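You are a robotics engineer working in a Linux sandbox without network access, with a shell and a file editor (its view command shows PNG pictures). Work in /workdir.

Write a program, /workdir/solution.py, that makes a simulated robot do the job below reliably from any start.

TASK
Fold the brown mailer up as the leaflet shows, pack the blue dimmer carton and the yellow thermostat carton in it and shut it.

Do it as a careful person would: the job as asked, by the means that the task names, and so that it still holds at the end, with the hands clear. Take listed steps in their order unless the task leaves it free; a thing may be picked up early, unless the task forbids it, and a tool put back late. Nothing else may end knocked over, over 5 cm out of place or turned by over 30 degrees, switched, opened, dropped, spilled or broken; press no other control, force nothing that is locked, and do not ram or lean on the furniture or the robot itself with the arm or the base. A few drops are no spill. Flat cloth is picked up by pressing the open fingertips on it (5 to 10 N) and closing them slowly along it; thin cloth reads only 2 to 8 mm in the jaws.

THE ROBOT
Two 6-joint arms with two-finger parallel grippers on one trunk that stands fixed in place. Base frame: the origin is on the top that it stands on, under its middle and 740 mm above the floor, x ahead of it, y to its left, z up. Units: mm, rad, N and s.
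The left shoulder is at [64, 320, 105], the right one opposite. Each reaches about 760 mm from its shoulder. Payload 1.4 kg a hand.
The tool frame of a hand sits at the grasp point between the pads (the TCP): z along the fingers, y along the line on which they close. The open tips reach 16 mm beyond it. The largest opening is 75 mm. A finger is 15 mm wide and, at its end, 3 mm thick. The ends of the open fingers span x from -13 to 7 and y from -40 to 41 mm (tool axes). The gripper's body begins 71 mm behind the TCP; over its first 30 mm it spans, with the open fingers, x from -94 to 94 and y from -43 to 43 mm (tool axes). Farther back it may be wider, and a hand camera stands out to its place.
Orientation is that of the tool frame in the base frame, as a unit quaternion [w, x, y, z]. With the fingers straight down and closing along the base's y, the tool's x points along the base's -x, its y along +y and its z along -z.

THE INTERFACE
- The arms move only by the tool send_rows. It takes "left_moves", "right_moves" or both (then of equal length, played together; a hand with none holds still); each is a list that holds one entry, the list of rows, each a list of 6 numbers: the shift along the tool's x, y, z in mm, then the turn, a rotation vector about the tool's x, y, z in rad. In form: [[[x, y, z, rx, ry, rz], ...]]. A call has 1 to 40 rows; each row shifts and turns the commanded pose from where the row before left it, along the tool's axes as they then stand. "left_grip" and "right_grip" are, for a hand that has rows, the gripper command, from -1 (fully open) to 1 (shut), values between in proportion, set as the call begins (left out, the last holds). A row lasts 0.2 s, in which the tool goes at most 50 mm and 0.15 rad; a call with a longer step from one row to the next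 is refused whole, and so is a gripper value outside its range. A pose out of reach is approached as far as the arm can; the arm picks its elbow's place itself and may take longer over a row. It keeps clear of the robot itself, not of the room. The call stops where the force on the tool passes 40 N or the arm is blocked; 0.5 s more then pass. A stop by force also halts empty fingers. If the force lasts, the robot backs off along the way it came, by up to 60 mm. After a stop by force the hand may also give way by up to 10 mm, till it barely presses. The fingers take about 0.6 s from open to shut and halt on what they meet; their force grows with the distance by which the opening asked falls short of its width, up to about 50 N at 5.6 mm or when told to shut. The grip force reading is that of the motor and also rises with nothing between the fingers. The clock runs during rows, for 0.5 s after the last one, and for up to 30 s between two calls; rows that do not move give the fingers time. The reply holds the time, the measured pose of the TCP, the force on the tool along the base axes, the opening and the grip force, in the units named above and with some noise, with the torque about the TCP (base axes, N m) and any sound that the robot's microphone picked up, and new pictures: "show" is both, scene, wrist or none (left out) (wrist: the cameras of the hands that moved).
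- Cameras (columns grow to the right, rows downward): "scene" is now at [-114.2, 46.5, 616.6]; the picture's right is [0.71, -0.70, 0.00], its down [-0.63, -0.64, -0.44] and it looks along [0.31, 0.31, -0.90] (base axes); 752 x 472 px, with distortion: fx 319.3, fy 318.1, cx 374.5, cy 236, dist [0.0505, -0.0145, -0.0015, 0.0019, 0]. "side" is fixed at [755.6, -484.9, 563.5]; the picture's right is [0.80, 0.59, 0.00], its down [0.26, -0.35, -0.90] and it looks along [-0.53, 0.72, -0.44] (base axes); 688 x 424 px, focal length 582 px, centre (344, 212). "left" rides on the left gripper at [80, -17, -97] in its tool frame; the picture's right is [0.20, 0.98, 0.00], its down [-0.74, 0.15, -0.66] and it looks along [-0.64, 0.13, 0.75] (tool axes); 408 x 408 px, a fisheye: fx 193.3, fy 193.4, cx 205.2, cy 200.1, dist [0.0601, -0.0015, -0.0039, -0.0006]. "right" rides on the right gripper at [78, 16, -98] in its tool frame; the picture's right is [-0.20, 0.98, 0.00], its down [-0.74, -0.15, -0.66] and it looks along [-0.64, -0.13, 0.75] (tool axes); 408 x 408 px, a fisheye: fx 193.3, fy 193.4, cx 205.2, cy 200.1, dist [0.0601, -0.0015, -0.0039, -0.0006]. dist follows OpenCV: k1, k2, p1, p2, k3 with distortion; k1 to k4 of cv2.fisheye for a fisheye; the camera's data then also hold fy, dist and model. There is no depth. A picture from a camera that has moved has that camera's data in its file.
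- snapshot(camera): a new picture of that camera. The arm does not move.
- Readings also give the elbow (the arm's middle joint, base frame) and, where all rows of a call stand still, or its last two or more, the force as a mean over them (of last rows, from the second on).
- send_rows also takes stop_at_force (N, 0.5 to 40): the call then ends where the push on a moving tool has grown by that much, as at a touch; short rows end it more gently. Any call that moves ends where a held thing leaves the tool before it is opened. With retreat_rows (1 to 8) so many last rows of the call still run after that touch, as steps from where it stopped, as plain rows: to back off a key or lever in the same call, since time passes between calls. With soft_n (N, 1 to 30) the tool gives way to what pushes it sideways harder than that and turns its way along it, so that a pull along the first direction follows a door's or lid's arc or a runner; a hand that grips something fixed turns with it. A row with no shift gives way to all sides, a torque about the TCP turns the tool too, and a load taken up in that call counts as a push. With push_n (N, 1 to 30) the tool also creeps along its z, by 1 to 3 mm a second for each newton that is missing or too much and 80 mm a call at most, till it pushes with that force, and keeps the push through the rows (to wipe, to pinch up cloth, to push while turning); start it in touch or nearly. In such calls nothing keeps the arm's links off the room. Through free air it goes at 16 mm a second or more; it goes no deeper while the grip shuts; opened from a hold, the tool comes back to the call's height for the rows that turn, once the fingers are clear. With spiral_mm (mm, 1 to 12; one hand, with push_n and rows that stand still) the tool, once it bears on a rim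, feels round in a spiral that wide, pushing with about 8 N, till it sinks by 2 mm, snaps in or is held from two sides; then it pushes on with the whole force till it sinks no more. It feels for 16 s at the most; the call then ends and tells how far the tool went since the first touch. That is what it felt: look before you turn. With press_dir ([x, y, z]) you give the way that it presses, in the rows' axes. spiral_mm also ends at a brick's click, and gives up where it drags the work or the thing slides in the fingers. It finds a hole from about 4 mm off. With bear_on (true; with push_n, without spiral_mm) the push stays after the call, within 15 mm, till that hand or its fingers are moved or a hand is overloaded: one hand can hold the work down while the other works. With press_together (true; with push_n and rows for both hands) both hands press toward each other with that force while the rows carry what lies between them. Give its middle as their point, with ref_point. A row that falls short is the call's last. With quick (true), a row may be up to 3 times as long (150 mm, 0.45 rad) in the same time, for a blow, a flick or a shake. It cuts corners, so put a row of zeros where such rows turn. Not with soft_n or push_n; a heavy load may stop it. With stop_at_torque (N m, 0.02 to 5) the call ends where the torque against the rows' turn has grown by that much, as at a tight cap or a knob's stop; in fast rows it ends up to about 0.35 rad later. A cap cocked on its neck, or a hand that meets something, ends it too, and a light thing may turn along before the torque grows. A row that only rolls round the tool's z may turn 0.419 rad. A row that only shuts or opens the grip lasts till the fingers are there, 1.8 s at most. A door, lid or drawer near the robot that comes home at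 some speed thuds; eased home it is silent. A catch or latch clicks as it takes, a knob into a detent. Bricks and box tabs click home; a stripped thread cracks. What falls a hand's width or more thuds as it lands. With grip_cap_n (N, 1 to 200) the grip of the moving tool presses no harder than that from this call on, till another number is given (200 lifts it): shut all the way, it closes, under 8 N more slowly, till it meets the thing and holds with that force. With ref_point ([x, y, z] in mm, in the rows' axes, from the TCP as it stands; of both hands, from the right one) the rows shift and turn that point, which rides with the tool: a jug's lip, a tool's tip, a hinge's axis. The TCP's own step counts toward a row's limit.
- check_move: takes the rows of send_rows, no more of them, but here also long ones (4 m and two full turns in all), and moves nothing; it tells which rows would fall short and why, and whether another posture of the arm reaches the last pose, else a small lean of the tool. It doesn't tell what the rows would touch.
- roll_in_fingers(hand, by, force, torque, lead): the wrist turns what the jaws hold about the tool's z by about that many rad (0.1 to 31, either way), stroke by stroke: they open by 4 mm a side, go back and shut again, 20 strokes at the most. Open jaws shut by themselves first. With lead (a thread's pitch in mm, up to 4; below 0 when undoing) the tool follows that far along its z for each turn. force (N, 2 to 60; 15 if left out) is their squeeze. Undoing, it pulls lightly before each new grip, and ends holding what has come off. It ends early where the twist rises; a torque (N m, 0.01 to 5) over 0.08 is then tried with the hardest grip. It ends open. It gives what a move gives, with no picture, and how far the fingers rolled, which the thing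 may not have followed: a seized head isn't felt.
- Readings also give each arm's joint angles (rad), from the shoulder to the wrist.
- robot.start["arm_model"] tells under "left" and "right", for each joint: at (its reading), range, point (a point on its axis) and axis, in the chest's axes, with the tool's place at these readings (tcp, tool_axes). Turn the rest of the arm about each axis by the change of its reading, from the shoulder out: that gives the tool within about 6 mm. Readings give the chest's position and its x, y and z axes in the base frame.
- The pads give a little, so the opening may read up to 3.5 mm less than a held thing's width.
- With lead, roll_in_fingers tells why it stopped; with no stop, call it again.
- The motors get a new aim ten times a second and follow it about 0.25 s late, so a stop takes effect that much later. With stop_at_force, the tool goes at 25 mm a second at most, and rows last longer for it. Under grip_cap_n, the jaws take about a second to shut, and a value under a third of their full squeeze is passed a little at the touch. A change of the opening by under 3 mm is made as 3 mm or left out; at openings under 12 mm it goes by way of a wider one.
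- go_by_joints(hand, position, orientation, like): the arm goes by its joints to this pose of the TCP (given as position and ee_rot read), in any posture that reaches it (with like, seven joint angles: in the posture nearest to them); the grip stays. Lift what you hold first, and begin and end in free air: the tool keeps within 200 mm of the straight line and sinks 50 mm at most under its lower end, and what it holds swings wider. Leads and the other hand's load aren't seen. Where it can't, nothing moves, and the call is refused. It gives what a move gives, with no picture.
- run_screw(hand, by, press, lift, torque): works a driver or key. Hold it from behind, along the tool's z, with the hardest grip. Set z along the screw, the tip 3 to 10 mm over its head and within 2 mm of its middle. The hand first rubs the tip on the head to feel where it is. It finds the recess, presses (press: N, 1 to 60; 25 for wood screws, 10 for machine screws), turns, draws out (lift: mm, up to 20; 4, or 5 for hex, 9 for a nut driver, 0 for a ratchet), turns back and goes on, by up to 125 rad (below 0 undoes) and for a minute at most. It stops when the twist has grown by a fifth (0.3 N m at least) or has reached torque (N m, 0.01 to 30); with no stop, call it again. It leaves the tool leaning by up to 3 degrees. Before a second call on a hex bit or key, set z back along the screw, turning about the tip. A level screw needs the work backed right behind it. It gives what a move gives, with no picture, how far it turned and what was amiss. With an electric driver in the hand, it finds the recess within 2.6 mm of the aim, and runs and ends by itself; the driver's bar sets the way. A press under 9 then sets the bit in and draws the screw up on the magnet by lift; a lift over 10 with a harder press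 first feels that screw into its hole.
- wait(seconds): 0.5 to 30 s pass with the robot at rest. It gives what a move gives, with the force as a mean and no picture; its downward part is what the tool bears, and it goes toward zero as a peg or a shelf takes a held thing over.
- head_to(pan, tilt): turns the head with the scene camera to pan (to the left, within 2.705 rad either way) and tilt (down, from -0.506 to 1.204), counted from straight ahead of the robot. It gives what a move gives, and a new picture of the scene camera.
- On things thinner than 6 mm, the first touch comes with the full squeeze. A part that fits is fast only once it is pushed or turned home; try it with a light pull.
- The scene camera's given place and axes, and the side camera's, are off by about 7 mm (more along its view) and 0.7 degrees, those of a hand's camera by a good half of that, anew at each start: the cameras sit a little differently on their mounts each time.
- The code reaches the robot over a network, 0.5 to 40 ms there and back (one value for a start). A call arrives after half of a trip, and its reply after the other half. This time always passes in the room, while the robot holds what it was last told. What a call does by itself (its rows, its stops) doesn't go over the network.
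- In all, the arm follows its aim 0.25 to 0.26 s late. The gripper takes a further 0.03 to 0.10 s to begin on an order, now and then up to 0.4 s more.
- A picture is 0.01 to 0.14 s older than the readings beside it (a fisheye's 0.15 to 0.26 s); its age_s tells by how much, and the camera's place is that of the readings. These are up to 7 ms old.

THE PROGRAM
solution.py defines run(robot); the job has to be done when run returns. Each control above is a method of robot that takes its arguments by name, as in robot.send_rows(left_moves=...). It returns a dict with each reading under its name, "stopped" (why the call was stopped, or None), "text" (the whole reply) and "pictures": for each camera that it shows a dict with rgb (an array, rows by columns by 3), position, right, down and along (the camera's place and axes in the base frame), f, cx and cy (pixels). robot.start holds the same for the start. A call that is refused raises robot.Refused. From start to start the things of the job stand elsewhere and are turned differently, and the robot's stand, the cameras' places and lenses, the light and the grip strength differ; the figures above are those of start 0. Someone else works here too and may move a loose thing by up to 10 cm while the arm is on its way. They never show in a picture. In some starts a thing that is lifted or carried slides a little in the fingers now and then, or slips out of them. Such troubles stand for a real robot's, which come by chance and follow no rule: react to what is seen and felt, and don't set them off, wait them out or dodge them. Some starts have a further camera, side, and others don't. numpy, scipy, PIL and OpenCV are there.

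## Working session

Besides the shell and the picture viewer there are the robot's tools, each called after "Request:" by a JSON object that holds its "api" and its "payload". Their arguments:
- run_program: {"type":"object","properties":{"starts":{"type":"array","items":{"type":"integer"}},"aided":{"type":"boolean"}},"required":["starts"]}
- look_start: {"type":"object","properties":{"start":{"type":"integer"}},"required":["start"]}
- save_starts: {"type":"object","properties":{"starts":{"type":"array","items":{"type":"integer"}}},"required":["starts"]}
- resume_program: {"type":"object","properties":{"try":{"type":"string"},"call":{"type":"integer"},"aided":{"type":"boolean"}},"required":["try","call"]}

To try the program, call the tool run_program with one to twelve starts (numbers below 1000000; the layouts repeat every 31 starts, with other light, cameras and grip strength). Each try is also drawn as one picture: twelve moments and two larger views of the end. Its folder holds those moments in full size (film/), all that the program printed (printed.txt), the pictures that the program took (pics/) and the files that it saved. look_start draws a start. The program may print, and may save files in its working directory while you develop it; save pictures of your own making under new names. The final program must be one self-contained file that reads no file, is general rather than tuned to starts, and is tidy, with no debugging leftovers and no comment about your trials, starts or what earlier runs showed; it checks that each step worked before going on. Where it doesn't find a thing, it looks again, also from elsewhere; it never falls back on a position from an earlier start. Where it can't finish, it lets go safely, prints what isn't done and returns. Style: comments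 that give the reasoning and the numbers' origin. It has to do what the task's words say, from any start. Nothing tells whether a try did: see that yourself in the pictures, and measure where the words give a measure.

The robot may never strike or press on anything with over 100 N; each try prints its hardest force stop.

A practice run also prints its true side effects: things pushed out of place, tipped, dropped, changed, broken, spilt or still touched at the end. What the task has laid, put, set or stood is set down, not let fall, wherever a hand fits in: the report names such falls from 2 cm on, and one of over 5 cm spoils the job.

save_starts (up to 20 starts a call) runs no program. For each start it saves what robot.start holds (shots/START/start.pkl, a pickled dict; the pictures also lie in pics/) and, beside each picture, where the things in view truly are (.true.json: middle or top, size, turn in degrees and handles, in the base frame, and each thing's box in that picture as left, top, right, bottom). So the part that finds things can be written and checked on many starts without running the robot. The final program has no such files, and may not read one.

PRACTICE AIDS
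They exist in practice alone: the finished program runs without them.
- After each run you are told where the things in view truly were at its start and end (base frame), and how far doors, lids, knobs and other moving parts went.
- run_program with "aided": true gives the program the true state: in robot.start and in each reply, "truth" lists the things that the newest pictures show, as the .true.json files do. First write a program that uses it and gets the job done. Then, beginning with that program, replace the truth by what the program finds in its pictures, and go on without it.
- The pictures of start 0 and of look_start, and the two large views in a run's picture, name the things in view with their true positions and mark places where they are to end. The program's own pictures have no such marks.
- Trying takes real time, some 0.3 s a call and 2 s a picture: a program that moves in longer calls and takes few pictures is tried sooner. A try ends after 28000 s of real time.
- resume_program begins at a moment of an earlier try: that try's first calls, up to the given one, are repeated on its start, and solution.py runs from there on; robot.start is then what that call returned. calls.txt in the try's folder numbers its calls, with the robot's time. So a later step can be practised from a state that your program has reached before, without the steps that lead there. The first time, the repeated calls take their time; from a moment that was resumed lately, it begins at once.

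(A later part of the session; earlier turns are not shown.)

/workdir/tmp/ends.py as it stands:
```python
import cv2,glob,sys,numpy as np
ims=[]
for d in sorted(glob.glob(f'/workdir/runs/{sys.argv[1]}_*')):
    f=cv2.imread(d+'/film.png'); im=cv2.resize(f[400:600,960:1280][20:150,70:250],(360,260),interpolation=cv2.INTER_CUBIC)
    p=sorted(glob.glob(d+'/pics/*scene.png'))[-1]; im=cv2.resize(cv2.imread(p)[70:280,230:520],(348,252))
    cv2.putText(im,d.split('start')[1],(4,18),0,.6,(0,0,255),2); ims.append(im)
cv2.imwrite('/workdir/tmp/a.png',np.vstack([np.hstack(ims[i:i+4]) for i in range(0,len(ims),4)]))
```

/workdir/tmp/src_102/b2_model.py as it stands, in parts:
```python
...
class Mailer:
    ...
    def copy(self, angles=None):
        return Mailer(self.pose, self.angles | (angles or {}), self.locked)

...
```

Request:
{"api": "run_program", "payload": {"starts": [236,237,238,239,240,241,242,243,244,245]}}

```text
start 236: the program ran to its end; ended at 1181 s after 503 calls; force stops 0; side effects: none; picture: runs/104_start236/film.png
truly, at the start (base frame, mm): brown mailer middle [212.0, 154.0, 2.0], turned 80.0 degrees; blue dimmer carton middle [168.0, 557.0, 19.0], turned -178.0 degrees; brown mailer inside top [208.0, 155.0, 3.0], turned 80.0 degrees; yellow thermostat carton middle [171.0, 467.0, 17.0], turned -178.0 degrees; brown mailer right front ear middle [320.0, 252.0, 2.0], turned to -0.0 degrees (shut 90.0, open 0.0); brown mailer right wall top middle [240.0, 311.0, 2.0], turned to 0.0 degrees (shut 90.0, open 0.0); brown mailer right inner wall middle [246.0, 345.0, 2.0], turned to 0.0 degrees (shut 90.0, open 0.0); brown mailer right outer wall middle [234.0, 277.0, 2.0], turned to -0.0 degrees (shut 90.0, open 0.0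); brown mailer front wall middle [300.0, 138.0, 2.0], turned to 0.0 degrees (shut 90.0, open 0.0); brown mailer right back ear middle [145.0, 285.0, 2.0], turned to 0.0 degrees (shut 90.0, open 0.0); brown mailer left front ear middle [278.0, 24.0, 2.0], turned to -0.0 degrees (shut 90.0, open 0.0); brown mailer back wall middle [122.0, 171.0, 2.0], turned to -0.0 degrees (shut 90.0, open 0.0); order board middle [169.0, 514.0, 4.0], turned -178.0 degrees; brown mailer left outer wall middle [189.0, 31.0, 2.0], turned to -0.0 degrees (shut 90.0, open 0.0); brown mailer left inner wall middle [177.0, -37.0, 2.0], turned to 0.0 degrees (shut 90.0, open 0.0); brown mailer right lid wing middle [53.0, 290.0, 2.0], turned to 0.0 degrees (shut 90.0, open 0.0)
truly, at the end (base frame, mm): brown mailer middle [310.0, 23.0, 2.0], turned -88.0 degrees; blue dimmer carton middle [311.0, -7.0, 14.0], turned -177.0 degrees; brown mailer inside top [314.0, 23.0, 3.0], turned -88.0 degrees; yellow thermostat carton middle [309.0, 59.0, 12.0], turned -177.0 degrees; order board middle [173.0, 523.0, 4.0], turned -178.0 degrees; brown mailer left wall top middle [307.0, 113.0, 65.0], turned to 81.4 degrees (shut 90.0, open 0.0); brown mailer left front ear middle [273.0, 112.0, 32.0], turned to 89.5 degrees (shut 90.0, open 0.0); brown mailer left outer wall middle [306.0, 116.0, 33.0], turned to 89.6 degrees (shut 90.0, open 0.0); brown mailer left inner wall middle [307.0, 109.0, 35.0], turned to 97.9 degrees (shut 90.0, open 0.0); brown mailer left back ear middle [339.0, 114.0, 31.0], turned to 89.5 degrees (shut 90.0, open 0.0); brown mailer left lid wing middle [308.0, 100.0, 39.0], turned to 100.9 degrees (shut 90.0, open 0.0); brown mailer right front ear middle [280.0, -68.0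, 32.0], turned to 89.5 degrees (shut 90.0, open 0.0); brown mailer right wall top middle [313.0, -67.0, 65.0], turned to 82.9 degrees (shut 90.0, open 0.0); brown mailer right outer wall middle [313.0, -71.0, 33.0], turned to 89.6 degrees (shut 90.0, open 0.0); brown mailer right inner wall middle [313.0, -64.0, 34.0], turned to 96.4 degrees (shut 90.0, open 0.0); brown mailer right back ear middle [345.0, -66.0, 31.0], turned to 89.5 degrees (shut 90.0, open 0.0)
truly, parts that move: brown mailer right front ear turns from 90 (shut) to 0 (open) degrees: -0 at the start, -69.9 to 151.1 on the way, 89.5 at the end; brown mailer right wall top turns from 90 (shut) to 0 (open) degrees: 0 at the start, -0.5 to 128.8 on the way, 82.9 at the end; brown mailer right inner wall turns from 90 (shut) to 0 (open) degrees: 0 at the start, 0 to 108.1 on the way, 96.4 at the end; brown mailer right outer wall turns from 90 (shut) to 0 (open) degrees: -0 at the start, -0.1 to 90.4 on the way, 89.6 at the end; brown mailer front wall turns from 90 (shut) to 0 (open) degrees: 0 at the start, 0 to 159.5 on the way, 89.2 at the end; brown mailer right back ear turns from 90 (shut) to 0 (open) degrees: 0 at the start, -73 to 144.3 on the way, 89.5 at the end; brown mailer left front ear turns from 90 (shut) to 0 (open) degrees: -0 at the start, -72.8 to 152.9 on the way, 89.5 at the end; brown mailer back wall turns from 90 (shut) to 0 (open) degrees: -0 at the start, -0 to 161.2 on the way, 91.2 at the end
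The mailer is folded, packed and shut.

start 237: the program ran to its end; ended at 1248 s after 531 calls; force stops 0; side effects: none; picture: runs/104_start237/film.png
truly, at the start (base frame, mm): brown mailer middle [279.0, 241.0, 2.0], turned 75.0 degrees; blue dimmer carton middle [138.0, 589.0, 19.0], turned -108.0 degrees; brown mailer inside top [276.0, 242.0, 3.0], turned 75.0 degrees; yellow thermostat carton middle [224.0, 561.0, 17.0], turned -108.0 degrees; brown mailer right front ear middle [396.0, 330.0, 2.0], turned to -0.0 degrees (shut 90.0, open 0.0); brown mailer front wall middle [367.0, 218.0, 2.0], turned to 0.0 degrees (shut 90.0, open 0.0); brown mailer right outer wall middle [312.0, 362.0, 2.0], turned to -0.0 degrees (shut 90.0, open 0.0); brown mailer right wall top middle [321.0, 396.0, 2.0], turned to 0.0 degrees (shut 90.0, open 0.0); brown mailer right inner wall middle [330.0, 429.0, 2.0], turned to 0.0 degrees (shut 90.0, open 0.0); brown mailer right back ear middle [224.0, 377.0, 2.0], turned to 0.0 degrees (shut 90.0, open 0.0); brown mailer left front ear middle [335.0, 106.0, 2.0], turned to -0.0 degrees (shut 90.0, open 0.0); brown mailer back wall middle [192.0, 265.0, 2.0], turned to -0.0 degrees (shut 90.0, open 0.0); brown mailer left outer wall middle [247.0, 121.0, 2.0], turned to -0.0 degrees (shut 90.0, open 0.0); brown mailer left wall top middle [238.0, 87.0, 2.0], turned to 0.0 degrees (shut 90.0, open 0.0); brown mailer left back ear middle [163.0, 153.0, 2.0], turned to 0.0 degrees (shut 90.0, open 0.0); brown mailer right lid wing middle [133.0, 390.0, 2.0], turned to 0.0 degrees (shut 90.0, open 0.0)
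truly, at the end (base frame, mm): brown mailer middle [336.0, 19.0, 2.0], turned -89.0 degrees; blue dimmer carton middle [341.0, -9.0, 14.0], turned -179.0 degrees; brown mailer inside top [340.0, 19.0, 3.0], turned -89.0 degrees; yellow thermostat carton middle [339.0, 57.0, 12.0], turned -179.0 degrees; order board middle [181.0, 588.0, 4.0], turned -109.0 degrees; brown mailer left front ear middle [300.0, 108.0, 32.0], turned to 89.5 degrees (shut 90.0, open 0.0); brown mailer left wall top middle [333.0, 109.0, 65.0], turned to 83.3 degrees (shut 90.0, open 0.0); brown mailer left outer wall middle [333.0, 112.0, 33.0], turned to 89.6 degrees (shut 90.0, open 0.0); brown mailer left inner wall middle [334.0, 105.0, 34.0], turned to 96.0 degrees (shut 90.0, open 0.0); brown mailer left lid wing middle [334.0, 96.0, 39.0], turned to 100.9 degrees (shut 90.0, open 0.0); brown mailer left back ear middle [366.0, 110.0, 31.0], turned to 89.5 degrees (shut 90.0, open 0.0); brown mailer right front ear middle [305.0, -72.0, 32.0], turned to 89.5 degrees (shut 90.0, open 0.0); brown mailer right wall top middle [338.0, -71.0, 65.0], turned to 82.2 degrees (shut 90.0, open 0.0); brown mailer right outer wall middle [338.0, -75.0, 33.0], turned to 89.6 degrees (shut 90.0, open 0.0); brown mailer right inner wall middle [338.0, -68.0, 34.0], turned to 97.1 degrees (shut 90.0, open 0.0); brown mailer right lid wing middle [338.0, -58.0, 39.0], turned to 103.1 degrees (shut 90.0, open 0.0)
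truly, parts that move: brown mailer right front ear turns from 90 (shut) to 0 (open) degrees: -0 at the start, -68.9 to 152.8 on the way, 89.5 at the end; brown mailer front wall turns from 90 (shut) to 0 (open) degrees: 0 at the start, 0 to 159.5 on the way, 89.2 at the end; brown mailer right outer wall turns from 90 (shut) to 0 (open) degrees: -0 at the start, -0.1 to 90 on the way, 89.6 at the end; brown mailer right wall top turns from 90 (shut) to 0 (open) degrees: 0 at the start, -2.1 to 108.6 on the way, 82.2 at the end; brown mailer right inner wall turns from 90 (shut) to 0 (open) degrees: 0 at the start, -0.1 to 103.9 on the way, 97.1 at the end; brown mailer right back ear turns from 90 (shut) to 0 (open) degrees: 0 at the start, -71.8 to 147.6 on the way, 89.5 at the end; brown mailer left front ear turns from 90 (shut) to 0 (open) degrees: -0 at the start, -73 to 154.4 on the way, 89.5 at the end; brown mailer back wall turns from 90 (shut) to 0 (open) degrees: -0 at the start, -0 to 160.9 on the way, 91.2 at the end
The mailer is folded, packed and shut.

start 238: the program ran to its end; ended at 1176 s after 494 calls; force stops 0; side effects: none; picture: runs/104_start238/film.png
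truly, at the start (base frame, mm): brown mailer middle [280.0, 204.0, 2.0], turned 60.0 degrees; blue dimmer carton middle [136.0, 603.0, 19.0], turned -171.0 degrees; brown mailer inside top [277.0, 206.0, 3.0], turned 60.0 degrees; yellow thermostat carton middle [150.0, 514.0, 17.0], turned -171.0 degrees; brown mailer right front ear middle [415.0, 260.0, 2.0], turned to -0.0 degrees (shut 90.0, open 0.0); brown mailer right outer wall middle [342.0, 312.0, 2.0], turned to -0.0 degrees (shut 90.0, open 0.0); brown mailer right wall top middle [360.0, 342.0, 2.0], turned to 0.0 degrees (shut 90.0, open 0.0); brown mailer right inner wall middle [377.0, 372.0, 2.0], turned to 0.0 degrees (shut 90.0, open 0.0); brown mailer front wall middle [358.0, 159.0, 2.0], turned to 0.0 degrees (shut 90.0, open 0.0); brown mailer right back ear middle [261.0, 349.0, 2.0], turned to 0.0 degrees (shut 90.0, open 0.0); brown mailer back wall middle [201.0, 249.0, 2.0], turned to -0.0 degrees (shut 90.0, open 0.0); brown mailer right lid wing middle [176.0, 385.0, 2.0], turned to 0.0 degrees (shut 90.0, open 0.0); brown mailer left front ear middle [299.0, 58.0, 2.0], turned to -0.0 degrees (shut 90.0, open 0.0); brown mailer left outer wall middle [218.0, 95.0, 2.0], turned to -0.0 degrees (shut 90.0, open 0.0); brown mailer lid middle [124.0, 293.0, 2.0], turned to -0.0 degrees (shut 90.0, open 0.0); brown mailer left back ear middle [145.0, 147.0, 2.0], turned to 0.0 degrees (shut 90.0, open 0.0)
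truly, at the end (base frame, mm): brown mailer middle [301.0, 13.0, 2.0], turned -87.0 degrees; blue dimmer carton middle [305.0, -14.0, 14.0], turned -177.0 degrees; brown mailer inside top [305.0, 13.0, 3.0], turned -87.0 degrees; yellow thermostat carton middle [303.0, 51.0, 12.0], turned -177.0 degrees; order board middle [143.0, 561.0, 4.0], turned -171.0 degrees; brown mailer left wall top middle [296.0, 103.0, 65.0], turned to 83.5 degrees (shut 90.0, open 0.0); brown mailer left front ear middle [263.0, 101.0, 32.0], turned to 89.5 degrees (shut 90.0, open 0.0); brown mailer left outer wall middle [296.0, 107.0, 33.0], turned to 89.6 degrees (shut 90.0, open 0.0); brown mailer left inner wall middle [297.0, 100.0, 34.0], turned to 95.8 degrees (shut 90.0, open 0.0); brown mailer left back ear middle [328.0, 105.0, 31.0], turned to 89.5 degrees (shut 90.0, open 0.0); brown mailer left lid wing middle [298.0, 91.0, 39.0], turned to 101.0 degrees (shut 90.0, open 0.0); brown mailer right wall top middle [306.0, -77.0, 65.0], turned to 86.2 degrees (shut 90.0, open 0.0); brown mailer right outer wall middle [306.0, -80.0, 33.0], turned to 89.6 degrees (shut 90.0, open 0.0); brown mailer right inner wall middle [306.0, -73.0, 34.0], turned to 93.1 degrees (shut 90.0, open 0.0); brown mailer right back ear middle [338.0, -75.0, 31.0], turned to 89.5 degrees (shut 90.0, open 0.0); brown mailer right lid wing middle [306.0, -63.0, 39.0], turned to 103.1 degrees (shut 90.0, open 0.0)
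truly, parts that move: brown mailer right front ear turns from 90 (shut) to 0 (open) degrees: -0 at the start, -68.9 to 152.4 on the way, 89.5 at the end; brown mailer right outer wall turns from 90 (shut) to 0 (open) degrees: -0 at the start, -0.1 to 90.4 on the way, 89.6 at the end; brown mailer right wall top turns from 90 (shut) to 0 (open) degrees: 0 at the start, -2.7 to 111.3 on the way, 86.2 at the end; brown mailer right inner wall turns from 90 (shut) to 0 (open) degrees: 0 at the start, 0 to 110.4 on the way, 93.1 at the end; brown mailer front wall turns from 90 (shut) to 0 (open) degrees: 0 at the start, 0 to 159.2 on the way, 89.3 at the end; brown mailer right back ear turns from 90 (shut) to 0 (open) degrees: 0 at the start, -74 to 146.1 on the way, 89.5 at the end; brown mailer back wall turns from 90 (shut) to 0 (open) degrees: -0 at the start, -0 to 161.5 on the way, 91 at the end; brown mailer right lid wing turns from 90 (shut) to 0 (open) degrees: 0 at the start, -2.3 to 172 on the way, 103.1 at the end
The mailer is folded, packed and shut.

start 239: the program ran to its end; ended at 1507 s after 640 calls; force stops 0; side effects: none; picture: runs/104_start239/film.png
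truly, at the start (base frame, mm): brown mailer middle [154.0, 117.0, 2.0], turned -105.0 degrees; blue dimmer carton middle [244.0, -169.0, 19.0], turned -150.0 degrees; brown mailer inside top [158.0, 116.0, 3.0], turned -105.0 degrees; yellow thermostat carton middle [290.0, -246.0, 17.0], turned -150.0 degrees; brown mailer left lid wing middle [355.0, 173.0, 2.0], turned to 0.0 degrees (shut 90.0, open 0.0); order board middle [266.0, -206.0, 4.0], turned -150.0 degrees; brown mailer left back ear middle [270.0, 207.0, 2.0], turned to 0.0 degrees (shut 90.0, open 0.0); brown mailer left inner wall middle [204.0, 305.0, 2.0], turned to 0.0 degrees (shut 90.0, open 0.0); brown mailer left wall top middle [195.0, 272.0, 2.0], turned to 0.0 degrees (shut 90.0, open 0.0); mailer leaflet middle [569.0, 110.0, 133.0], turned -108.0 degrees; brown mailer left outer wall middle [186.0, 238.0, 2.0], turned to -0.0 degrees (shut 90.0, open 0.0); brown mailer lid middle [327.0, 71.0, 2.0], turned to -0.0 degrees (shut 90.0, open 0.0); brown mailer tuck flap middle [409.0, 49.0, 2.0], turned to -0.0 degrees (shut 90.0, open 0.0); brown mailer back wall middle [241.0, 94.0, 2.0], turned to -0.0 degrees (shut 90.0, open 0.0); brown mailer right lid wing middle [301.0, -31.0, 2.0], turned to 0.0 degrees (shut 90.0, open 0.0); brown mailer left front ear middle [97.0, 253.0, 2.0], turned to -0.0 degrees (shut 90.0, open 0.0)
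truly, at the end (base frame, mm): brown mailer middle [299.0, 44.0, 2.0], turned -85.0 degrees; blue dimmer carton middle [305.0, 18.0, 14.0], turned -175.0 degrees; brown mailer inside top [303.0, 44.0, 3.0], turned -85.0 degrees; yellow thermostat carton middle [303.0, 84.0, 12.0], turned -176.0 degrees; order board middle [269.0, -204.0, 4.0], turned -149.0 degrees; brown mailer left wall top middle [291.0, 134.0, 65.0], turned to 84.1 degrees (shut 90.0, open 0.0); brown mailer left outer wall middle [291.0, 137.0, 33.0], turned to 89.6 degrees (shut 90.0, open 0.0); brown mailer left front ear middle [258.0, 131.0, 32.0], turned to 89.5 degrees (shut 90.0, open 0.0); brown mailer right wall top middle [306.0, -46.0, 65.0], turned to 85.2 degrees (shut 90.0, open 0.0); brown mailer left inner wall middle [291.0, 130.0, 34.0], turned to 95.2 degrees (shut 90.0, open 0.0); brown mailer right outer wall middle [306.0, -49.0, 33.0], turned to 89.6 degrees (shut 90.0, open 0.0); brown mailer left back ear middle [323.0, 137.0, 31.0], turned to 89.5 degrees (shut 90.0, open 0.0); brown mailer right front ear middle [273.0, -48.0, 32.0], turned to 89.5 degrees (shut 90.0, open 0.0); brown mailer left lid wing middle [293.0, 121.0, 39.0], turned to 101.0 degrees (shut 90.0, open 0.0); brown mailer right inner wall middle [306.0, -42.0, 34.0], turned to 94.2 degrees (shut 90.0, open 0.0); brown mailer right back ear middle [338.0, -43.0, 31.0], turned to 89.5 degrees (shut 90.0, open 0.0)
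truly, parts that move: brown mailer left lid wing turns from 90 (shut) to 0 (open) degrees: 0 at the start, -5 to 172 on the way, 101 at the end; brown mailer left back ear turns from 90 (shut) to 0 (open) degrees: 0 at the start, -57.6 to 137.6 on the way, 89.5 at the end; brown mailer left inner wall turns from 90 (shut) to 0 (open) degrees: 0 at the start, -1.3 to 105 on the way, 95.2 at the end; brown mailer left wall top turns from 90 (shut) to 0 (open) degrees: 0 at the start, 0 to 119.4 on the way, 84.1 at the end; brown mailer left outer wall turns from 90 (shut) to 0 (open) degrees: -0 at the start, -0.1 to 90.4 on the way, 89.6 at the end; brown mailer lid turns from 90 (shut) to 0 (open) degrees: -0 at the start, -6.2 to 91.4 on the way, 91.3 at the end; brown mailer tuck flap turns from 90 (shut) to 0 (open) degrees: -0 at the start, -5.5 to 120.7 on the way, 88.2 at the end; brown mailer back wall turns from 90 (shut) to 0 (open) degrees: -0 at the start, -0 to 157 on the way, 91 at the end
Once more: raise the back wall
Backing off: the fingers missed the inner wall
Once more: crease the right side wall
The mailer is folded, packed and shut.

start 240: the program ran to its end; ended at 1260 s after 534 calls; force stops 0; side effects: none; picture: runs/104_start240/film.png
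truly, at the start (base frame, mm): brown mailer middle [261.0, -120.0, 2.0], turned 70.0 degrees; blue dimmer carton middle [240.0, 269.0, 19.0], turned 167.0 degrees; brown mailer inside top [257.0, -119.0, 3.0], turned 70.0 degrees; yellow thermostat carton middle [220.0, 181.0, 17.0], turned 167.0 degrees; brown mailer left front ear middle [306.0, -259.0, 2.0], turned to -0.0 degrees (shut 90.0, open 0.0); brown mailer front wall middle [346.0, -150.0, 2.0], turned to 0.0 degrees (shut 90.0, open 0.0); order board middle [231.0, 227.0, 4.0], turned 167.0 degrees; brown mailer left outer wall middle [219.0, -238.0, 2.0], turned to -0.0 degrees (shut 90.0, open 0.0); brown mailer left wall top middle [207.0, -271.0, 2.0], turned to 0.0 degrees (shut 90.0, open 0.0); brown mailer left inner wall middle [196.0, -303.0, 2.0], turned to 0.0 degrees (shut 90.0, open 0.0); brown mailer right inner wall middle [325.0, 63.0, 2.0], turned to 0.0 degrees (shut 90.0, open 0.0); brown mailer right front ear middle [383.0, -40.0, 2.0], turned to -0.0 degrees (shut 90.0, open 0.0); brown mailer right wall top middle [314.0, 31.0, 2.0], turned to 0.0 degrees (shut 90.0, open 0.0); brown mailer left back ear middle [138.0, -200.0, 2.0], turned to 0.0 degrees (shut 90.0, open 0.0); brown mailer back wall middle [175.0, -90.0, 2.0], turned to -0.0 degrees (shut 90.0, open 0.0); brown mailer right outer wall middle [302.0, -2.0, 2.0], turned to -0.0 degrees (shut 90.0, open 0.0)
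truly, at the end (base frame, mm): brown mailer middle [307.0, -11.0, 2.0], turned -98.0 degrees; blue dimmer carton middle [311.0, -41.0, 14.0], turned 172.0 degrees; brown mailer inside top [311.0, -12.0, 3.0], turned -98.0 degrees; yellow thermostat carton middle [324.0, 24.0, 12.0], turned 171.0 degrees; order board middle [235.0, 223.0, 4.0], turned 168.0 degrees; brown mailer right wall top middle [295.0, -100.0, 65.0], turned to 81.1 degrees (shut 90.0, open 0.0); brown mailer right outer wall middle [294.0, -104.0, 33.0], turned to 89.6 degrees (shut 90.0, open 0.0); brown mailer right front ear middle [262.0, -96.0, 32.0], turned to 89.5 degrees (shut 90.0, open 0.0); brown mailer right inner wall middle [295.0, -97.0, 35.0], turned to 98.2 degrees (shut 90.0, open 0.0); brown mailer right back ear middle [327.0, -105.0, 31.0], turned to 89.5 degrees (shut 90.0, open 0.0); brown mailer right lid wing middle [297.0, -87.0, 39.0], turned to 103.1 degrees (shut 90.0, open 0.0); brown mailer left front ear middle [287.0, 83.0, 32.0], turned to 89.5 degrees (shut 90.0, open 0.0); brown mailer left wall top middle [319.0, 78.0, 65.0], turned to 81.7 degrees (shut 90.0, open 0.0); brown mailer left outer wall middle [320.0, 82.0, 33.0], turned to 89.6 degrees (shut 90.0, open 0.0); brown mailer left inner wall middle [319.0, 75.0, 35.0], turned to 97.6 degrees (shut 90.0, open 0.0); brown mailer left lid wing middle [318.0, 66.0, 39.0], turned to 101.0 degrees (shut 90.0, open 0.0)
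truly, parts that move: brown mailer left front ear turns from 90 (shut) to 0 (open) degrees: -0 at the start, -68.3 to 153 on the way, 89.5 at the end; brown mailer front wall turns from 90 (shut) to 0 (open) degrees: 0 at the start, -0.1 to 158.1 on the way, 89.3 at the end; brown mailer left outer wall turns from 90 (shut) to 0 (open) degrees: -0 at the start, -0.5 to 90.3 on the way, 89.6 at the end; brown mailer left wall top turns from 90 (shut) to 0 (open) degrees: 0 at the start, -2.9 to 115.3 on the way, 81.7 at the end; brown mailer left inner wall turns from 90 (shut) to 0 (open) degrees: 0 at the start, 0 to 109.9 on the way, 97.6 at the end; brown mailer right inner wall turns from 90 (shut) to 0 (open) degrees: 0 at the start, 0 to 109.6 on the way, 98.2 at the end; brown mailer right front ear turns from 90 (shut) to 0 (open) degrees: -0 at the start, -68.3 to 151.9 on the way, 89.5 at the end; brown mailer right wall top turns from 90 (shut) to 0 (open) degrees: 0 at the start, -3.8 to 117.1 on the way, 81.1 at the end
Backing off: the fingers missed the inner wall
Once more: crease the right side wall
The mailer is folded, packed and shut.

start 241: the program ran to its end; ended at 1195 s after 500 calls; force stops 0; side effects: none; picture: runs/104_start241/film.png
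truly, at the start (base frame, mm): brown mailer middle [263.0, 214.0, 2.0], turned 70.0 degrees; blue dimmer carton middle [185.0, 575.0, 19.0], turned -28.0 degrees; brown mailer inside top [260.0, 215.0, 3.0], turned 70.0 degrees; yellow thermostat carton middle [226.0, 655.0, 17.0], turned -28.0 degrees; brown mailer right front ear middle [387.0, 292.0, 2.0], turned to -0.0 degrees (shut 90.0, open 0.0); brown mailer right outer wall middle [306.0, 331.0, 2.0], turned to -0.0 degrees (shut 90.0, open 0.0); brown mailer right wall top middle [318.0, 364.0, 2.0], turned to 0.0 degrees (shut 90.0, open 0.0); brown mailer right inner wall middle [330.0, 396.0, 2.0], turned to 0.0 degrees (shut 90.0, open 0.0); brown mailer front wall middle [348.0, 183.0, 2.0], turned to 0.0 degrees (shut 90.0, open 0.0); brown mailer right back ear middle [220.0, 354.0, 2.0], turned to 0.0 degrees (shut 90.0, open 0.0); brown mailer back wall middle [178.0, 245.0, 2.0], turned to -0.0 degrees (shut 90.0, open 0.0); brown mailer left front ear middle [307.0, 74.0, 2.0], turned to -0.0 degrees (shut 90.0, open 0.0); brown mailer left outer wall middle [220.0, 97.0, 2.0], turned to -0.0 degrees (shut 90.0, open 0.0); brown mailer right lid wing middle [130.0, 375.0, 2.0], turned to 0.0 degrees (shut 90.0, open 0.0); brown mailer left wall top middle [208.0, 64.0, 2.0], turned to 0.0 degrees (shut 90.0, open 0.0); brown mailer lid middle [95.0, 276.0, 2.0], turned to -0.0 degrees (shut 90.0, open 0.0)
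truly, at the end (base frame, mm): brown mailer middle [302.0, 5.0, 2.0], turned -85.0 degrees; blue dimmer carton middle [307.0, -24.0, 14.0], turned 4.0 degrees; brown mailer inside top [306.0, 5.0, 3.0], turned -85.0 degrees; yellow thermostat carton middle [293.0, 42.0, 12.0], turned -178.0 degrees; order board middle [204.0, 614.0, 4.0], turned -28.0 degrees; brown mailer left wall top middle [294.0, 95.0, 65.0], turned to 82.9 degrees (shut 90.0, open 0.0); brown mailer left outer wall middle [294.0, 98.0, 33.0], turned to 89.6 degrees (shut 90.0, open 0.0); brown mailer left front ear middle [261.0, 92.0, 32.0], turned to 89.5 degrees (shut 90.0, open 0.0); brown mailer right front ear middle [277.0, -88.0, 32.0], turned to 89.5 degrees (shut 90.0, open 0.0); brown mailer right wall top middle [310.0, -85.0, 65.0], turned to 88.2 degrees (shut 90.0, open 0.0); brown mailer left inner wall middle [295.0, 91.0, 34.0], turned to 96.4 degrees (shut 90.0, open 0.0); brown mailer left back ear middle [326.0, 98.0, 31.0], turned to 89.5 degrees (shut 90.0, open 0.0); brown mailer right outer wall middle [310.0, -88.0, 33.0], turned to 89.6 degrees (shut 90.0, open 0.0); brown mailer left lid wing middle [296.0, 82.0, 39.0], turned to 101.3 degrees (shut 90.0, open 0.0); brown mailer right inner wall middle [309.0, -81.0, 34.0], turned to 91.1 degrees (shut 90.0, open 0.0); brown mailer right lid wing middle [309.0, -71.0, 39.0], turned to 103.1 degrees (shut 90.0, open 0.0)
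truly, parts that move: brown mailer right front ear turns from 90 (shut) to 0 (open) degrees: -0 at the start, -68 to 151.4 on the way, 89.5 at the end; brown mailer right outer wall turns from 90 (shut) to 0 (open) degrees: -0 at the start, -0.1 to 90.4 on the way, 89.6 at the end; brown mailer right wall top turns from 90 (shut) to 0 (open) degrees: 0 at the start, -2.3 to 122.1 on the way, 88.2 at the end; brown mailer right inner wall turns from 90 (shut) to 0 (open) degrees: 0 at the start, -0.2 to 108.9 on the way, 91.1 at the end; brown mailer front wall turns from 90 (shut) to 0 (open) degrees: 0 at the start, 0 to 159.7 on the way, 89.2 at the end; brown mailer right back ear turns from 90 (shut) to 0 (open) degrees: 0 at the start, -75 to 143 on the way, 89.5 at the end; brown mailer back wall turns from 90 (shut) to 0 (open) degrees: -0 at the start, -0 to 161.7 on the way, 91.2 at the end; brown mailer left front ear turns from 90 (shut) to 0 (open) degrees: -0 at the start, -73.6 to 152.8 on the way, 89.5 at the end
The mailer is folded, packed and shut.

start 242: the program ran to its end; ended at 1248 s after 524 calls; force stops 0; side effects: none; picture: runs/104_start242/film.png
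truly, at the start (base frame, mm): brown mailer middle [231.0, 165.0, 2.0], turned 88.0 degrees; blue dimmer carton middle [104.0, 461.0, 19.0], turned 91.0 degrees; brown mailer inside top [227.0, 165.0, 3.0], turned 88.0 degrees; yellow thermostat carton middle [14.0, 459.0, 17.0], turned 91.0 degrees; brown mailer right front ear middle [324.0, 278.0, 2.0], turned to -0.0 degrees (shut 90.0, open 0.0); brown mailer front wall middle [322.0, 162.0, 2.0], turned to 0.0 degrees (shut 90.0, open 0.0); brown mailer right outer wall middle [236.0, 290.0, 2.0], turned to -0.0 degrees (shut 90.0, open 0.0); brown mailer right wall top middle [237.0, 325.0, 2.0], turned to 0.0 degrees (shut 90.0, open 0.0); brown mailer right inner wall middle [238.0, 359.0, 2.0], turned to 0.0 degrees (shut 90.0, open 0.0); brown mailer right back ear middle [146.0, 284.0, 2.0], turned to 0.0 degrees (shut 90.0, open 0.0); brown mailer left front ear middle [317.0, 46.0, 2.0], turned to -0.0 degrees (shut 90.0, open 0.0); brown mailer back wall middle [141.0, 168.0, 2.0], turned to -0.0 degrees (shut 90.0, open 0.0); brown mailer left outer wall middle [227.0, 40.0, 2.0], turned to -0.0 degrees (shut 90.0, open 0.0); brown mailer left inner wall middle [225.0, -29.0, 2.0], turned to 0.0 degrees (shut 90.0, open 0.0); brown mailer left wall top middle [226.0, 5.0, 2.0], turned to 0.0 degrees (shut 90.0, open 0.0); brown mailer right lid wing middle [55.0, 276.0, 2.0], turned to 0.0 degrees (shut 90.0, open 0.0)
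truly, at the end (base frame, mm): brown mailer middle [258.0, 9.0, 2.0], turned -86.0 degrees; blue dimmer carton middle [271.0, -19.0, 14.0], turned 4.0 degrees; brown mailer inside top [262.0, 9.0, 3.0], turned -86.0 degrees; yellow thermostat carton middle [267.0, 48.0, 12.0], turned 3.0 degrees; order board middle [61.0, 460.0, 4.0], turned 91.0 degrees; brown mailer left wall top middle [252.0, 99.0, 65.0], turned to 82.3 degrees (shut 90.0, open 0.0); brown mailer left outer wall middle [252.0, 102.0, 33.0], turned to 89.6 degrees (shut 90.0, open 0.0); brown mailer left front ear middle [219.0, 97.0, 32.0], turned to 89.5 degrees (shut 90.0, open 0.0); brown mailer left back ear middle [284.0, 101.0, 31.0], turned to 89.5 degrees (shut 90.0, open 0.0); brown mailer left inner wall middle [252.0, 95.0, 34.0], turned to 97.0 degrees (shut 90.0, open 0.0); brown mailer left lid wing middle [254.0, 86.0, 39.0], turned to 101.2 degrees (shut 90.0, open 0.0); brown mailer right wall top middle [265.0, -81.0, 65.0], turned to 82.6 degrees (shut 90.0, open 0.0); brown mailer right front ear middle [232.0, -83.0, 32.0], turned to 89.5 degrees (shut 90.0, open 0.0); brown mailer right outer wall middle [265.0, -84.0, 33.0], turned to 89.6 degrees (shut 90.0, open 0.0); brown mailer right inner wall middle [265.0, -77.0, 34.0], turned to 96.7 degrees (shut 90.0, open 0.0); brown mailer right back ear middle [297.0, -78.0, 31.0], turned to 89.5 degrees (shut 90.0, open 0.0)
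truly, parts that move: brown mailer right front ear turns from 90 (shut) to 0 (open) degrees: -0 at the start, -69.9 to 148.6 on the way, 89.5 at the end; brown mailer front wall turns from 90 (shut) to 0 (open) degrees: 0 at the start, 0 to 159.3 on the way, 89.3 at the end; brown mailer right outer wall turns from 90 (shut) to 0 (open) degrees: -0 at the start, -1.7 to 90.4 on the way, 89.6 at the end; brown mailer right wall top turns from 90 (shut) to 0 (open) degrees: 0 at the start, -1.6 to 119 on the way, 82.6 at the end; brown mailer right inner wall turns from 90 (shut) to 0 (open) degrees: 0 at the start, 0 to 106.2 on the way, 96.7 at the end; brown mailer right back ear turns from 90 (shut) to 0 (open) degrees: 0 at the start, -69.1 to 145.8 on the way, 89.5 at the end; brown mailer left front ear turns from 90 (shut) to 0 (open) degrees: -0 at the start, -72.3 to 154.2 on the way, 89.5 at the end; brown mailer back wall turns from 90 (shut) to 0 (open) degrees: -0 at the start, -0 to 160.2 on the way, 91 at the end
The mailer is folded, packed and shut.

start 243: the program ran to its end; ended at 1247 s after 525 calls; force stops 0; side effects: none; picture: runs/104_start243/film.png
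truly, at the start (base frame, mm): brown mailer middle [261.0, 207.0, 2.0], turned 111.0 degrees; blue dimmer carton middle [260.0, 544.0, 19.0], turned 46.0 degrees; brown mailer inside top [257.0, 206.0, 3.0], turned 111.0 degrees; yellow thermostat carton middle [196.0, 606.0, 17.0], turned 46.0 degrees; brown mailer front wall middle [345.0, 239.0, 2.0], turned to 0.0 degrees (shut 90.0, open 0.0); brown mailer right front ear middle [302.0, 347.0, 2.0], turned to -0.0 degrees (shut 90.0, open 0.0); brown mailer left front ear middle [386.0, 131.0, 2.0], turned to -0.0 degrees (shut 90.0, open 0.0); brown mailer right outer wall middle [216.0, 324.0, 2.0], turned to -0.0 degrees (shut 90.0, open 0.0); brown mailer right wall top middle [203.0, 356.0, 2.0], turned to 0.0 degrees (shut 90.0, open 0.0); brown mailer left outer wall middle [306.0, 90.0, 2.0], turned to -0.0 degrees (shut 90.0, open 0.0); brown mailer right inner wall middle [191.0, 388.0, 2.0], turned to 0.0 degrees (shut 90.0, open 0.0); brown mailer left wall top middle [318.0, 58.0, 2.0], turned to 0.0 degrees (shut 90.0, open 0.0); brown mailer back wall middle [176.0, 174.0, 2.0], turned to -0.0 degrees (shut 90.0, open 0.0); brown mailer right back ear middle [136.0, 283.0, 2.0], turned to 0.0 degrees (shut 90.0, open 0.0); brown mailer left inner wall middle [330.0, 26.0, 2.0], turned to 0.0 degrees (shut 90.0, open 0.0); brown mailer left back ear middle [219.0, 67.0, 2.0], turned to 0.0 degrees (shut 90.0, open 0.0)
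truly, at the end (base frame, mm): brown mailer middle [337.0, 1.0, 2.0], turned -89.0 degrees; blue dimmer carton middle [342.0, -27.0, 14.0], turned 2.0 degrees; brown mailer inside top [341.0, 1.0, 3.0], turned -89.0 degrees; yellow thermostat carton middle [340.0, 38.0, 12.0], turned 2.0 degrees; order board middle [234.0, 584.0, 4.0], turned 45.0 degrees; brown mailer right front ear middle [306.0, -89.0, 32.0], turned to 89.5 degrees (shut 90.0, open 0.0); brown mailer left front ear middle [303.0, 91.0, 32.0], turned to 89.5 degrees (shut 90.0, open 0.0); brown mailer left wall top middle [336.0, 91.0, 65.0], turned to 81.8 degrees (shut 90.0, open 0.0); brown mailer right wall top middle [339.0, -89.0, 65.0], turned to 83.5 degrees (shut 90.0, open 0.0); brown mailer left outer wall middle [336.0, 95.0, 33.0], turned to 89.6 degrees (shut 90.0, open 0.0); brown mailer right outer wall middle [339.0, -92.0, 33.0], turned to 89.6 degrees (shut 90.0, open 0.0); brown mailer left inner wall middle [336.0, 88.0, 35.0], turned to 97.5 degrees (shut 90.0, open 0.0); brown mailer right inner wall middle [339.0, -85.0, 34.0], turned to 95.9 degrees (shut 90.0, open 0.0); brown mailer left lid wing middle [337.0, 79.0, 39.0], turned to 101.1 degrees (shut 90.0, open 0.0); brown mailer right lid wing middle [339.0, -75.0, 39.0], turned to 103.1 degrees (shut 90.0, open 0.0); brown mailer left back ear middle [368.0, 92.0, 31.0], turned to 89.5 degrees (shut 90.0, open 0.0)
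truly, parts that move: brown mailer front wall turns from 90 (shut) to 0 (open) degrees: 0 at the start, 0 to 151.8 on the way, 89.3 at the end; brown mailer right front ear turns from 90 (shut) to 0 (open) degrees: -0 at the start, -47.1 to 150.1 on the way, 89.5 at the end; brown mailer left front ear turns from 90 (shut) to 0 (open) degrees: -0 at the start, -47.1 to 150.2 on the way, 89.5 at the end; brown mailer right outer wall turns from 90 (shut) to 0 (open) degrees: -0 at the start, -0.1 to 90.4 on the way, 89.6 at the end; brown mailer right wall top turns from 90 (shut) to 0 (open) degrees: 0 at the start, -3 to 126.5 on the way, 83.5 at the end; brown mailer left outer wall turns from 90 (shut) to 0 (open) degrees: -0 at the start, -0.1 to 90.2 on the way, 89.6 at the end; brown mailer right inner wall turns from 90 (shut) to 0 (open) degrees: 0 at the start, 0 to 106 on the way, 95.9 at the end; brown mailer left wall top turns from 90 (shut) to 0 (open) degrees: 0 at the start, -1.3 to 120.6 on the way, 81.8 at the end
The mailer is folded, packed and shut.

start 244: the program ran to its end; ended at 1281 s after 526 calls; force stops 0; side effects: none; picture: runs/104_start244/film.png
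truly, at the start (base frame, mm): brown mailer middle [246.0, -106.0, 2.0], turned 86.0 degrees; blue dimmer carton middle [287.0, 223.0, 19.0], turned 109.0 degrees; brown mailer inside top [242.0, -106.0, 3.0], turned 86.0 degrees; yellow thermostat carton middle [202.0, 194.0, 17.0], turned 109.0 degrees; brown mailer left front ear middle [327.0, -229.0, 2.0], turned to -0.0 degrees (shut 90.0, open 0.0); brown mailer left inner wall middle [233.0, -300.0, 2.0], turned to 0.0 degrees (shut 90.0, open 0.0); brown mailer left wall top middle [235.0, -266.0, 2.0], turned to 0.0 degrees (shut 90.0, open 0.0); order board middle [247.0, 209.0, 4.0], turned 109.0 degrees; brown mailer left outer wall middle [238.0, -231.0, 2.0], turned to -0.0 degrees (shut 90.0, open 0.0); brown mailer front wall middle [336.0, -113.0, 2.0], turned to 0.0 degrees (shut 90.0, open 0.0); brown mailer right inner wall middle [260.0, 87.0, 2.0], turned to 0.0 degrees (shut 90.0, open 0.0); brown mailer left back ear middle [149.0, -216.0, 2.0], turned to 0.0 degrees (shut 90.0, open 0.0); brown mailer right wall top middle [257.0, 53.0, 2.0], turned to 0.0 degrees (shut 90.0, open 0.0); brown mailer right front ear middle [343.0, 3.0, 2.0], turned to -0.0 degrees (shut 90.0, open 0.0); brown mailer right outer wall middle [255.0, 18.0, 2.0], turned to -0.0 degrees (shut 90.0, open 0.0); brown mailer back wall middle [156.0, -100.0, 2.0], turned to -0.0 degrees (shut 90.0, open 0.0)
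truly, at the end (base frame, mm): brown mailer middle [299.0, 11.0, 2.0], turned -87.0 degrees; blue dimmer carton middle [306.0, -19.0, 14.0], turned -177.0 degrees; brown mailer inside top [303.0, 11.0, 3.0], turned -87.0 degrees; yellow thermostat carton middle [292.0, 48.0, 12.0], turned 1.0 degrees; order board middle [247.0, 211.0, 4.0], turned 109.0 degrees; brown mailer left wall top middle [294.0, 101.0, 65.0], turned to 89.1 degrees (shut 90.0, open 0.0); brown mailer left outer wall middle [294.0, 104.0, 33.0], turned to 89.6 degrees (shut 90.0, open 0.0); brown mailer left front ear middle [261.0, 99.0, 32.0], turned to 89.5 degrees (shut 90.0, open 0.0); brown mailer left inner wall middle [295.0, 97.0, 34.0], turned to 90.3 degrees (shut 90.0, open 0.0); brown mailer left back ear middle [326.0, 102.0, 31.0], turned to 89.5 degrees (shut 90.0, open 0.0); brown mailer left lid wing middle [296.0, 88.0, 39.0], turned to 100.9 degrees (shut 90.0, open 0.0); brown mailer right wall top middle [304.0, -79.0, 65.0], turned to 81.3 degrees (shut 90.0, open 0.0); brown mailer right front ear middle [271.0, -81.0, 32.0], turned to 89.5 degrees (shut 90.0, open 0.0); brown mailer right outer wall middle [304.0, -83.0, 33.0], turned to 89.6 degrees (shut 90.0, open 0.0); brown mailer right inner wall middle [304.0, -76.0, 35.0], turned to 98.0 degrees (shut 90.0, open 0.0); brown mailer right back ear middle [336.0, -78.0, 31.0], turned to 89.5 degrees (shut 90.0, open 0.0)
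truly, parts that move: brown mailer left front ear turns from 90 (shut) to 0 (open) degrees: -0 at the start, -69.3 to 153.5 on the way, 89.5 at the end; brown mailer left inner wall turns from 90 (shut) to 0 (open) degrees: 0 at the start, 0 to 107.4 on the way, 90.3 at the end; brown mailer left wall top turns from 90 (shut) to 0 (open) degrees: 0 at the start, -1.8 to 113.9 on the way, 89.1 at the end; brown mailer left outer wall turns from 90 (shut) to 0 (open) degrees: -0 at the start, -1.5 to 90.4 on the way, 89.6 at the end; brown mailer front wall turns from 90 (shut) to 0 (open) degrees: 0 at the start, 0 to 158.4 on the way, 89.3 at the end; brown mailer right inner wall turns from 90 (shut) to 0 (open) degrees: 0 at the start, -1.3 to 109 on the way, 98 at the end; brown mailer left back ear turns from 90 (shut) to 0 (open) degrees: 0 at the start, -75.1 to 145.2 on the way, 89.5 at the end; brown mailer right wall top turns from 90 (shut) to 0 (open) degrees: 0 at the start, -1.6 to 127.5 on the way, 81.3 at the end
The mailer is folded, packed and shut.

start 245: the program ran to its end; ended at 1228 s after 518 calls; force stops 0; side effects: none; picture: runs/104_start245/film.png
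truly, at the start (base frame, mm): brown mailer middle [263.0, 229.0, 2.0], turned 116.0 degrees; blue dimmer carton middle [173.0, 569.0, 19.0], turned -57.0 degrees; brown mailer inside top [259.0, 228.0, 3.0], turned 116.0 degrees; yellow thermostat carton middle [249.0, 617.0, 17.0], turned -57.0 degrees; brown mailer front wall middle [344.0, 269.0, 2.0], turned to 0.0 degrees (shut 90.0, open 0.0); brown mailer left front ear middle [394.0, 165.0, 2.0], turned to -0.0 degrees (shut 90.0, open 0.0); brown mailer right front ear middle [291.0, 373.0, 2.0], turned to -0.0 degrees (shut 90.0, open 0.0); brown mailer left outer wall middle [318.0, 117.0, 2.0], turned to -0.0 degrees (shut 90.0, open 0.0); brown mailer right outer wall middle [207.0, 341.0, 2.0], turned to -0.0 degrees (shut 90.0, open 0.0); brown mailer left wall top middle [334.0, 86.0, 2.0], turned to 0.0 degrees (shut 90.0, open 0.0); brown mailer right wall top middle [192.0, 373.0, 2.0], turned to 0.0 degrees (shut 90.0, open 0.0); brown mailer back wall middle [181.0, 189.0, 2.0], turned to -0.0 degrees (shut 90.0, open 0.0); brown mailer left inner wall middle [349.0, 55.0, 2.0], turned to 0.0 degrees (shut 90.0, open 0.0); brown mailer right inner wall middle [177.0, 403.0, 2.0], turned to 0.0 degrees (shut 90.0, open 0.0); brown mailer left back ear middle [234.0, 86.0, 2.0], turned to 0.0 degrees (shut 90.0, open 0.0); brown mailer right back ear middle [131.0, 294.0, 2.0], turned to 0.0 degrees (shut 90.0, open 0.0)
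truly, at the end (base frame, mm): brown mailer middle [311.0, -9.0, 2.0], turned -97.0 degrees; blue dimmer carton middle [302.0, -37.0, 14.0], turned 173.0 degrees; brown mailer inside top [315.0, -10.0, 3.0], turned -97.0 degrees; yellow thermostat carton middle [309.0, 29.0, 12.0], turned 172.0 degrees; order board middle [209.0, 592.0, 4.0], turned -57.0 degrees; brown mailer right wall top middle [300.0, -99.0, 65.0], turned to 82.9 degrees (shut 90.0, open 0.0); brown mailer right outer wall middle [300.0, -102.0, 33.0], turned to 89.6 degrees (shut 90.0, open 0.0); brown mailer right front ear middle [268.0, -95.0, 32.0], turned to 89.5 degrees (shut 90.0, open 0.0); brown mailer right inner wall middle [301.0, -95.0, 34.0], turned to 96.4 degrees (shut 90.0, open 0.0); brown mailer right back ear middle [332.0, -103.0, 31.0], turned to 89.5 degrees (shut 90.0, open 0.0); brown mailer right lid wing middle [303.0, -86.0, 39.0], turned to 103.1 degrees (shut 90.0, open 0.0); brown mailer left front ear middle [289.0, 84.0, 32.0], turned to 89.5 degrees (shut 90.0, open 0.0); brown mailer left wall top middle [322.0, 80.0, 65.0], turned to 81.7 degrees (shut 90.0, open 0.0); brown mailer left outer wall middle [323.0, 84.0, 33.0], turned to 89.6 degrees (shut 90.0, open 0.0); brown mailer left inner wall middle [322.0, 76.0, 35.0], turned to 97.6 degrees (shut 90.0, open 0.0); brown mailer left lid wing middle [321.0, 68.0, 39.0], turned to 101.1 degrees (shut 90.0, open 0.0)
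truly, parts that move: brown mailer front wall turns from 90 (shut) to 0 (open) degrees: 0 at the start, 0 to 158 on the way, 89.3 at the end; brown mailer left front ear turns from 90 (shut) to 0 (open) degrees: -0 at the start, -68 to 150.2 on the way, 89.5 at the end; brown mailer right front ear turns from 90 (shut) to 0 (open) degrees: -0 at the start, -68 to 153.9 on the way, 89.5 at the end; brown mailer left outer wall turns from 90 (shut) to 0 (open) degrees: -0 at the start, -0.1 to 90.4 on the way, 89.6 at the end; brown mailer right outer wall turns from 90 (shut) to 0 (open) degrees: -0 at the start, -0.1 to 90.3 on the way, 89.6 at the end; brown mailer left wall top turns from 90 (shut) to 0 (open) degrees: 0 at the start, -2.2 to 117 on the way, 81.7 at the end; brown mailer right wall top turns from 90 (shut) to 0 (open) degrees: 0 at the start, -2.9 to 118 on the way, 82.9 at the end; brown mailer back wall turns from 90 (shut) to 0 (open) degrees: -0 at the start, -0 to 160.7 on the way, 91.1 at the end
The mailer is folded, packed and shut.
```

```bash
cd /workdir; cmp solution.py tmp/solution_104.py && echo same; python3 tmp/ends.py 103; cp tmp/a.png tmp/b.png; python3 tmp/ends.py 104
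```

```text
sameTraceback (most recent call last):
  File "/workdir/tmp/ends.py", line 7, in <module>
    cv2.imwrite('/workdir/tmp/a.png',np.vstack([np.hstack(ims[i:i+4]) for i in range(0,len(ims),4)]))
                                     ~~~~~~~~~^^^^^^^^^^^^^^^^^^^^^^^^^^^^^^^^^^^^^^^^^^^^^^^^^^^^^^
    return _nx.concatenate(arrs, 0, dtype=dtype, casting=casting)
           ~~~~~~~~~~~~~~~^^^^^^^^^^^^^^^^^^^^^^^^^^^^^^^^^^^^^^^
ValueError: all the input array dimensions except for the concatenation axis must match exactly, but along dimension 1, the array at index 0 has size 1392 and the array at index 2 has size 696
```

View /workdir/tmp/a.png

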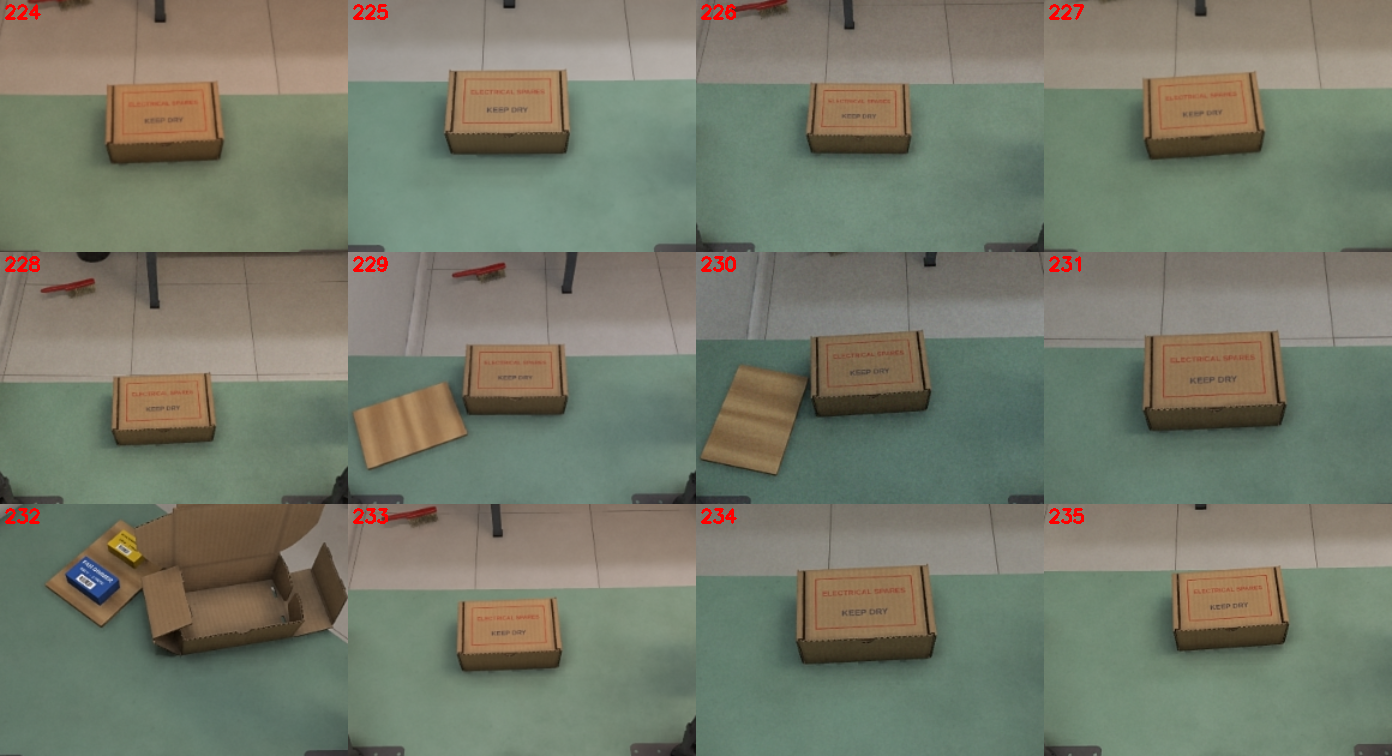

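View /workdir/tmp/b.png

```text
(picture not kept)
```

```bash
cd /workdir; python3 - <<'E'
import glob,cv2,numpy as np
def tile(f,t):
    im=cv2.imread(f)[10:262,200:548].copy(); cv2.putText(im,t,(4,18),0,.6,(0,0,255),2); return im
ims=[tile(sorted(glob.glob(d+'/pics/*_scene.png'))[-1],d[-3:]) for d in sorted(glob.glob('runs/104_start*'))]
for s in (226,228,231,234):
    ims.append(tile(sorted(glob.glob(f'runs/103_start{s}/pics/*_scene.png'))[-8],f'{s} before lid'))
ims.append(ims[0]*0)
cv2.imwrite('tmp/c.png',np.vstack([np.hstack(ims[i:i+5]) for i in range(0,15,5)]))
E
```

```text
(no output)
```

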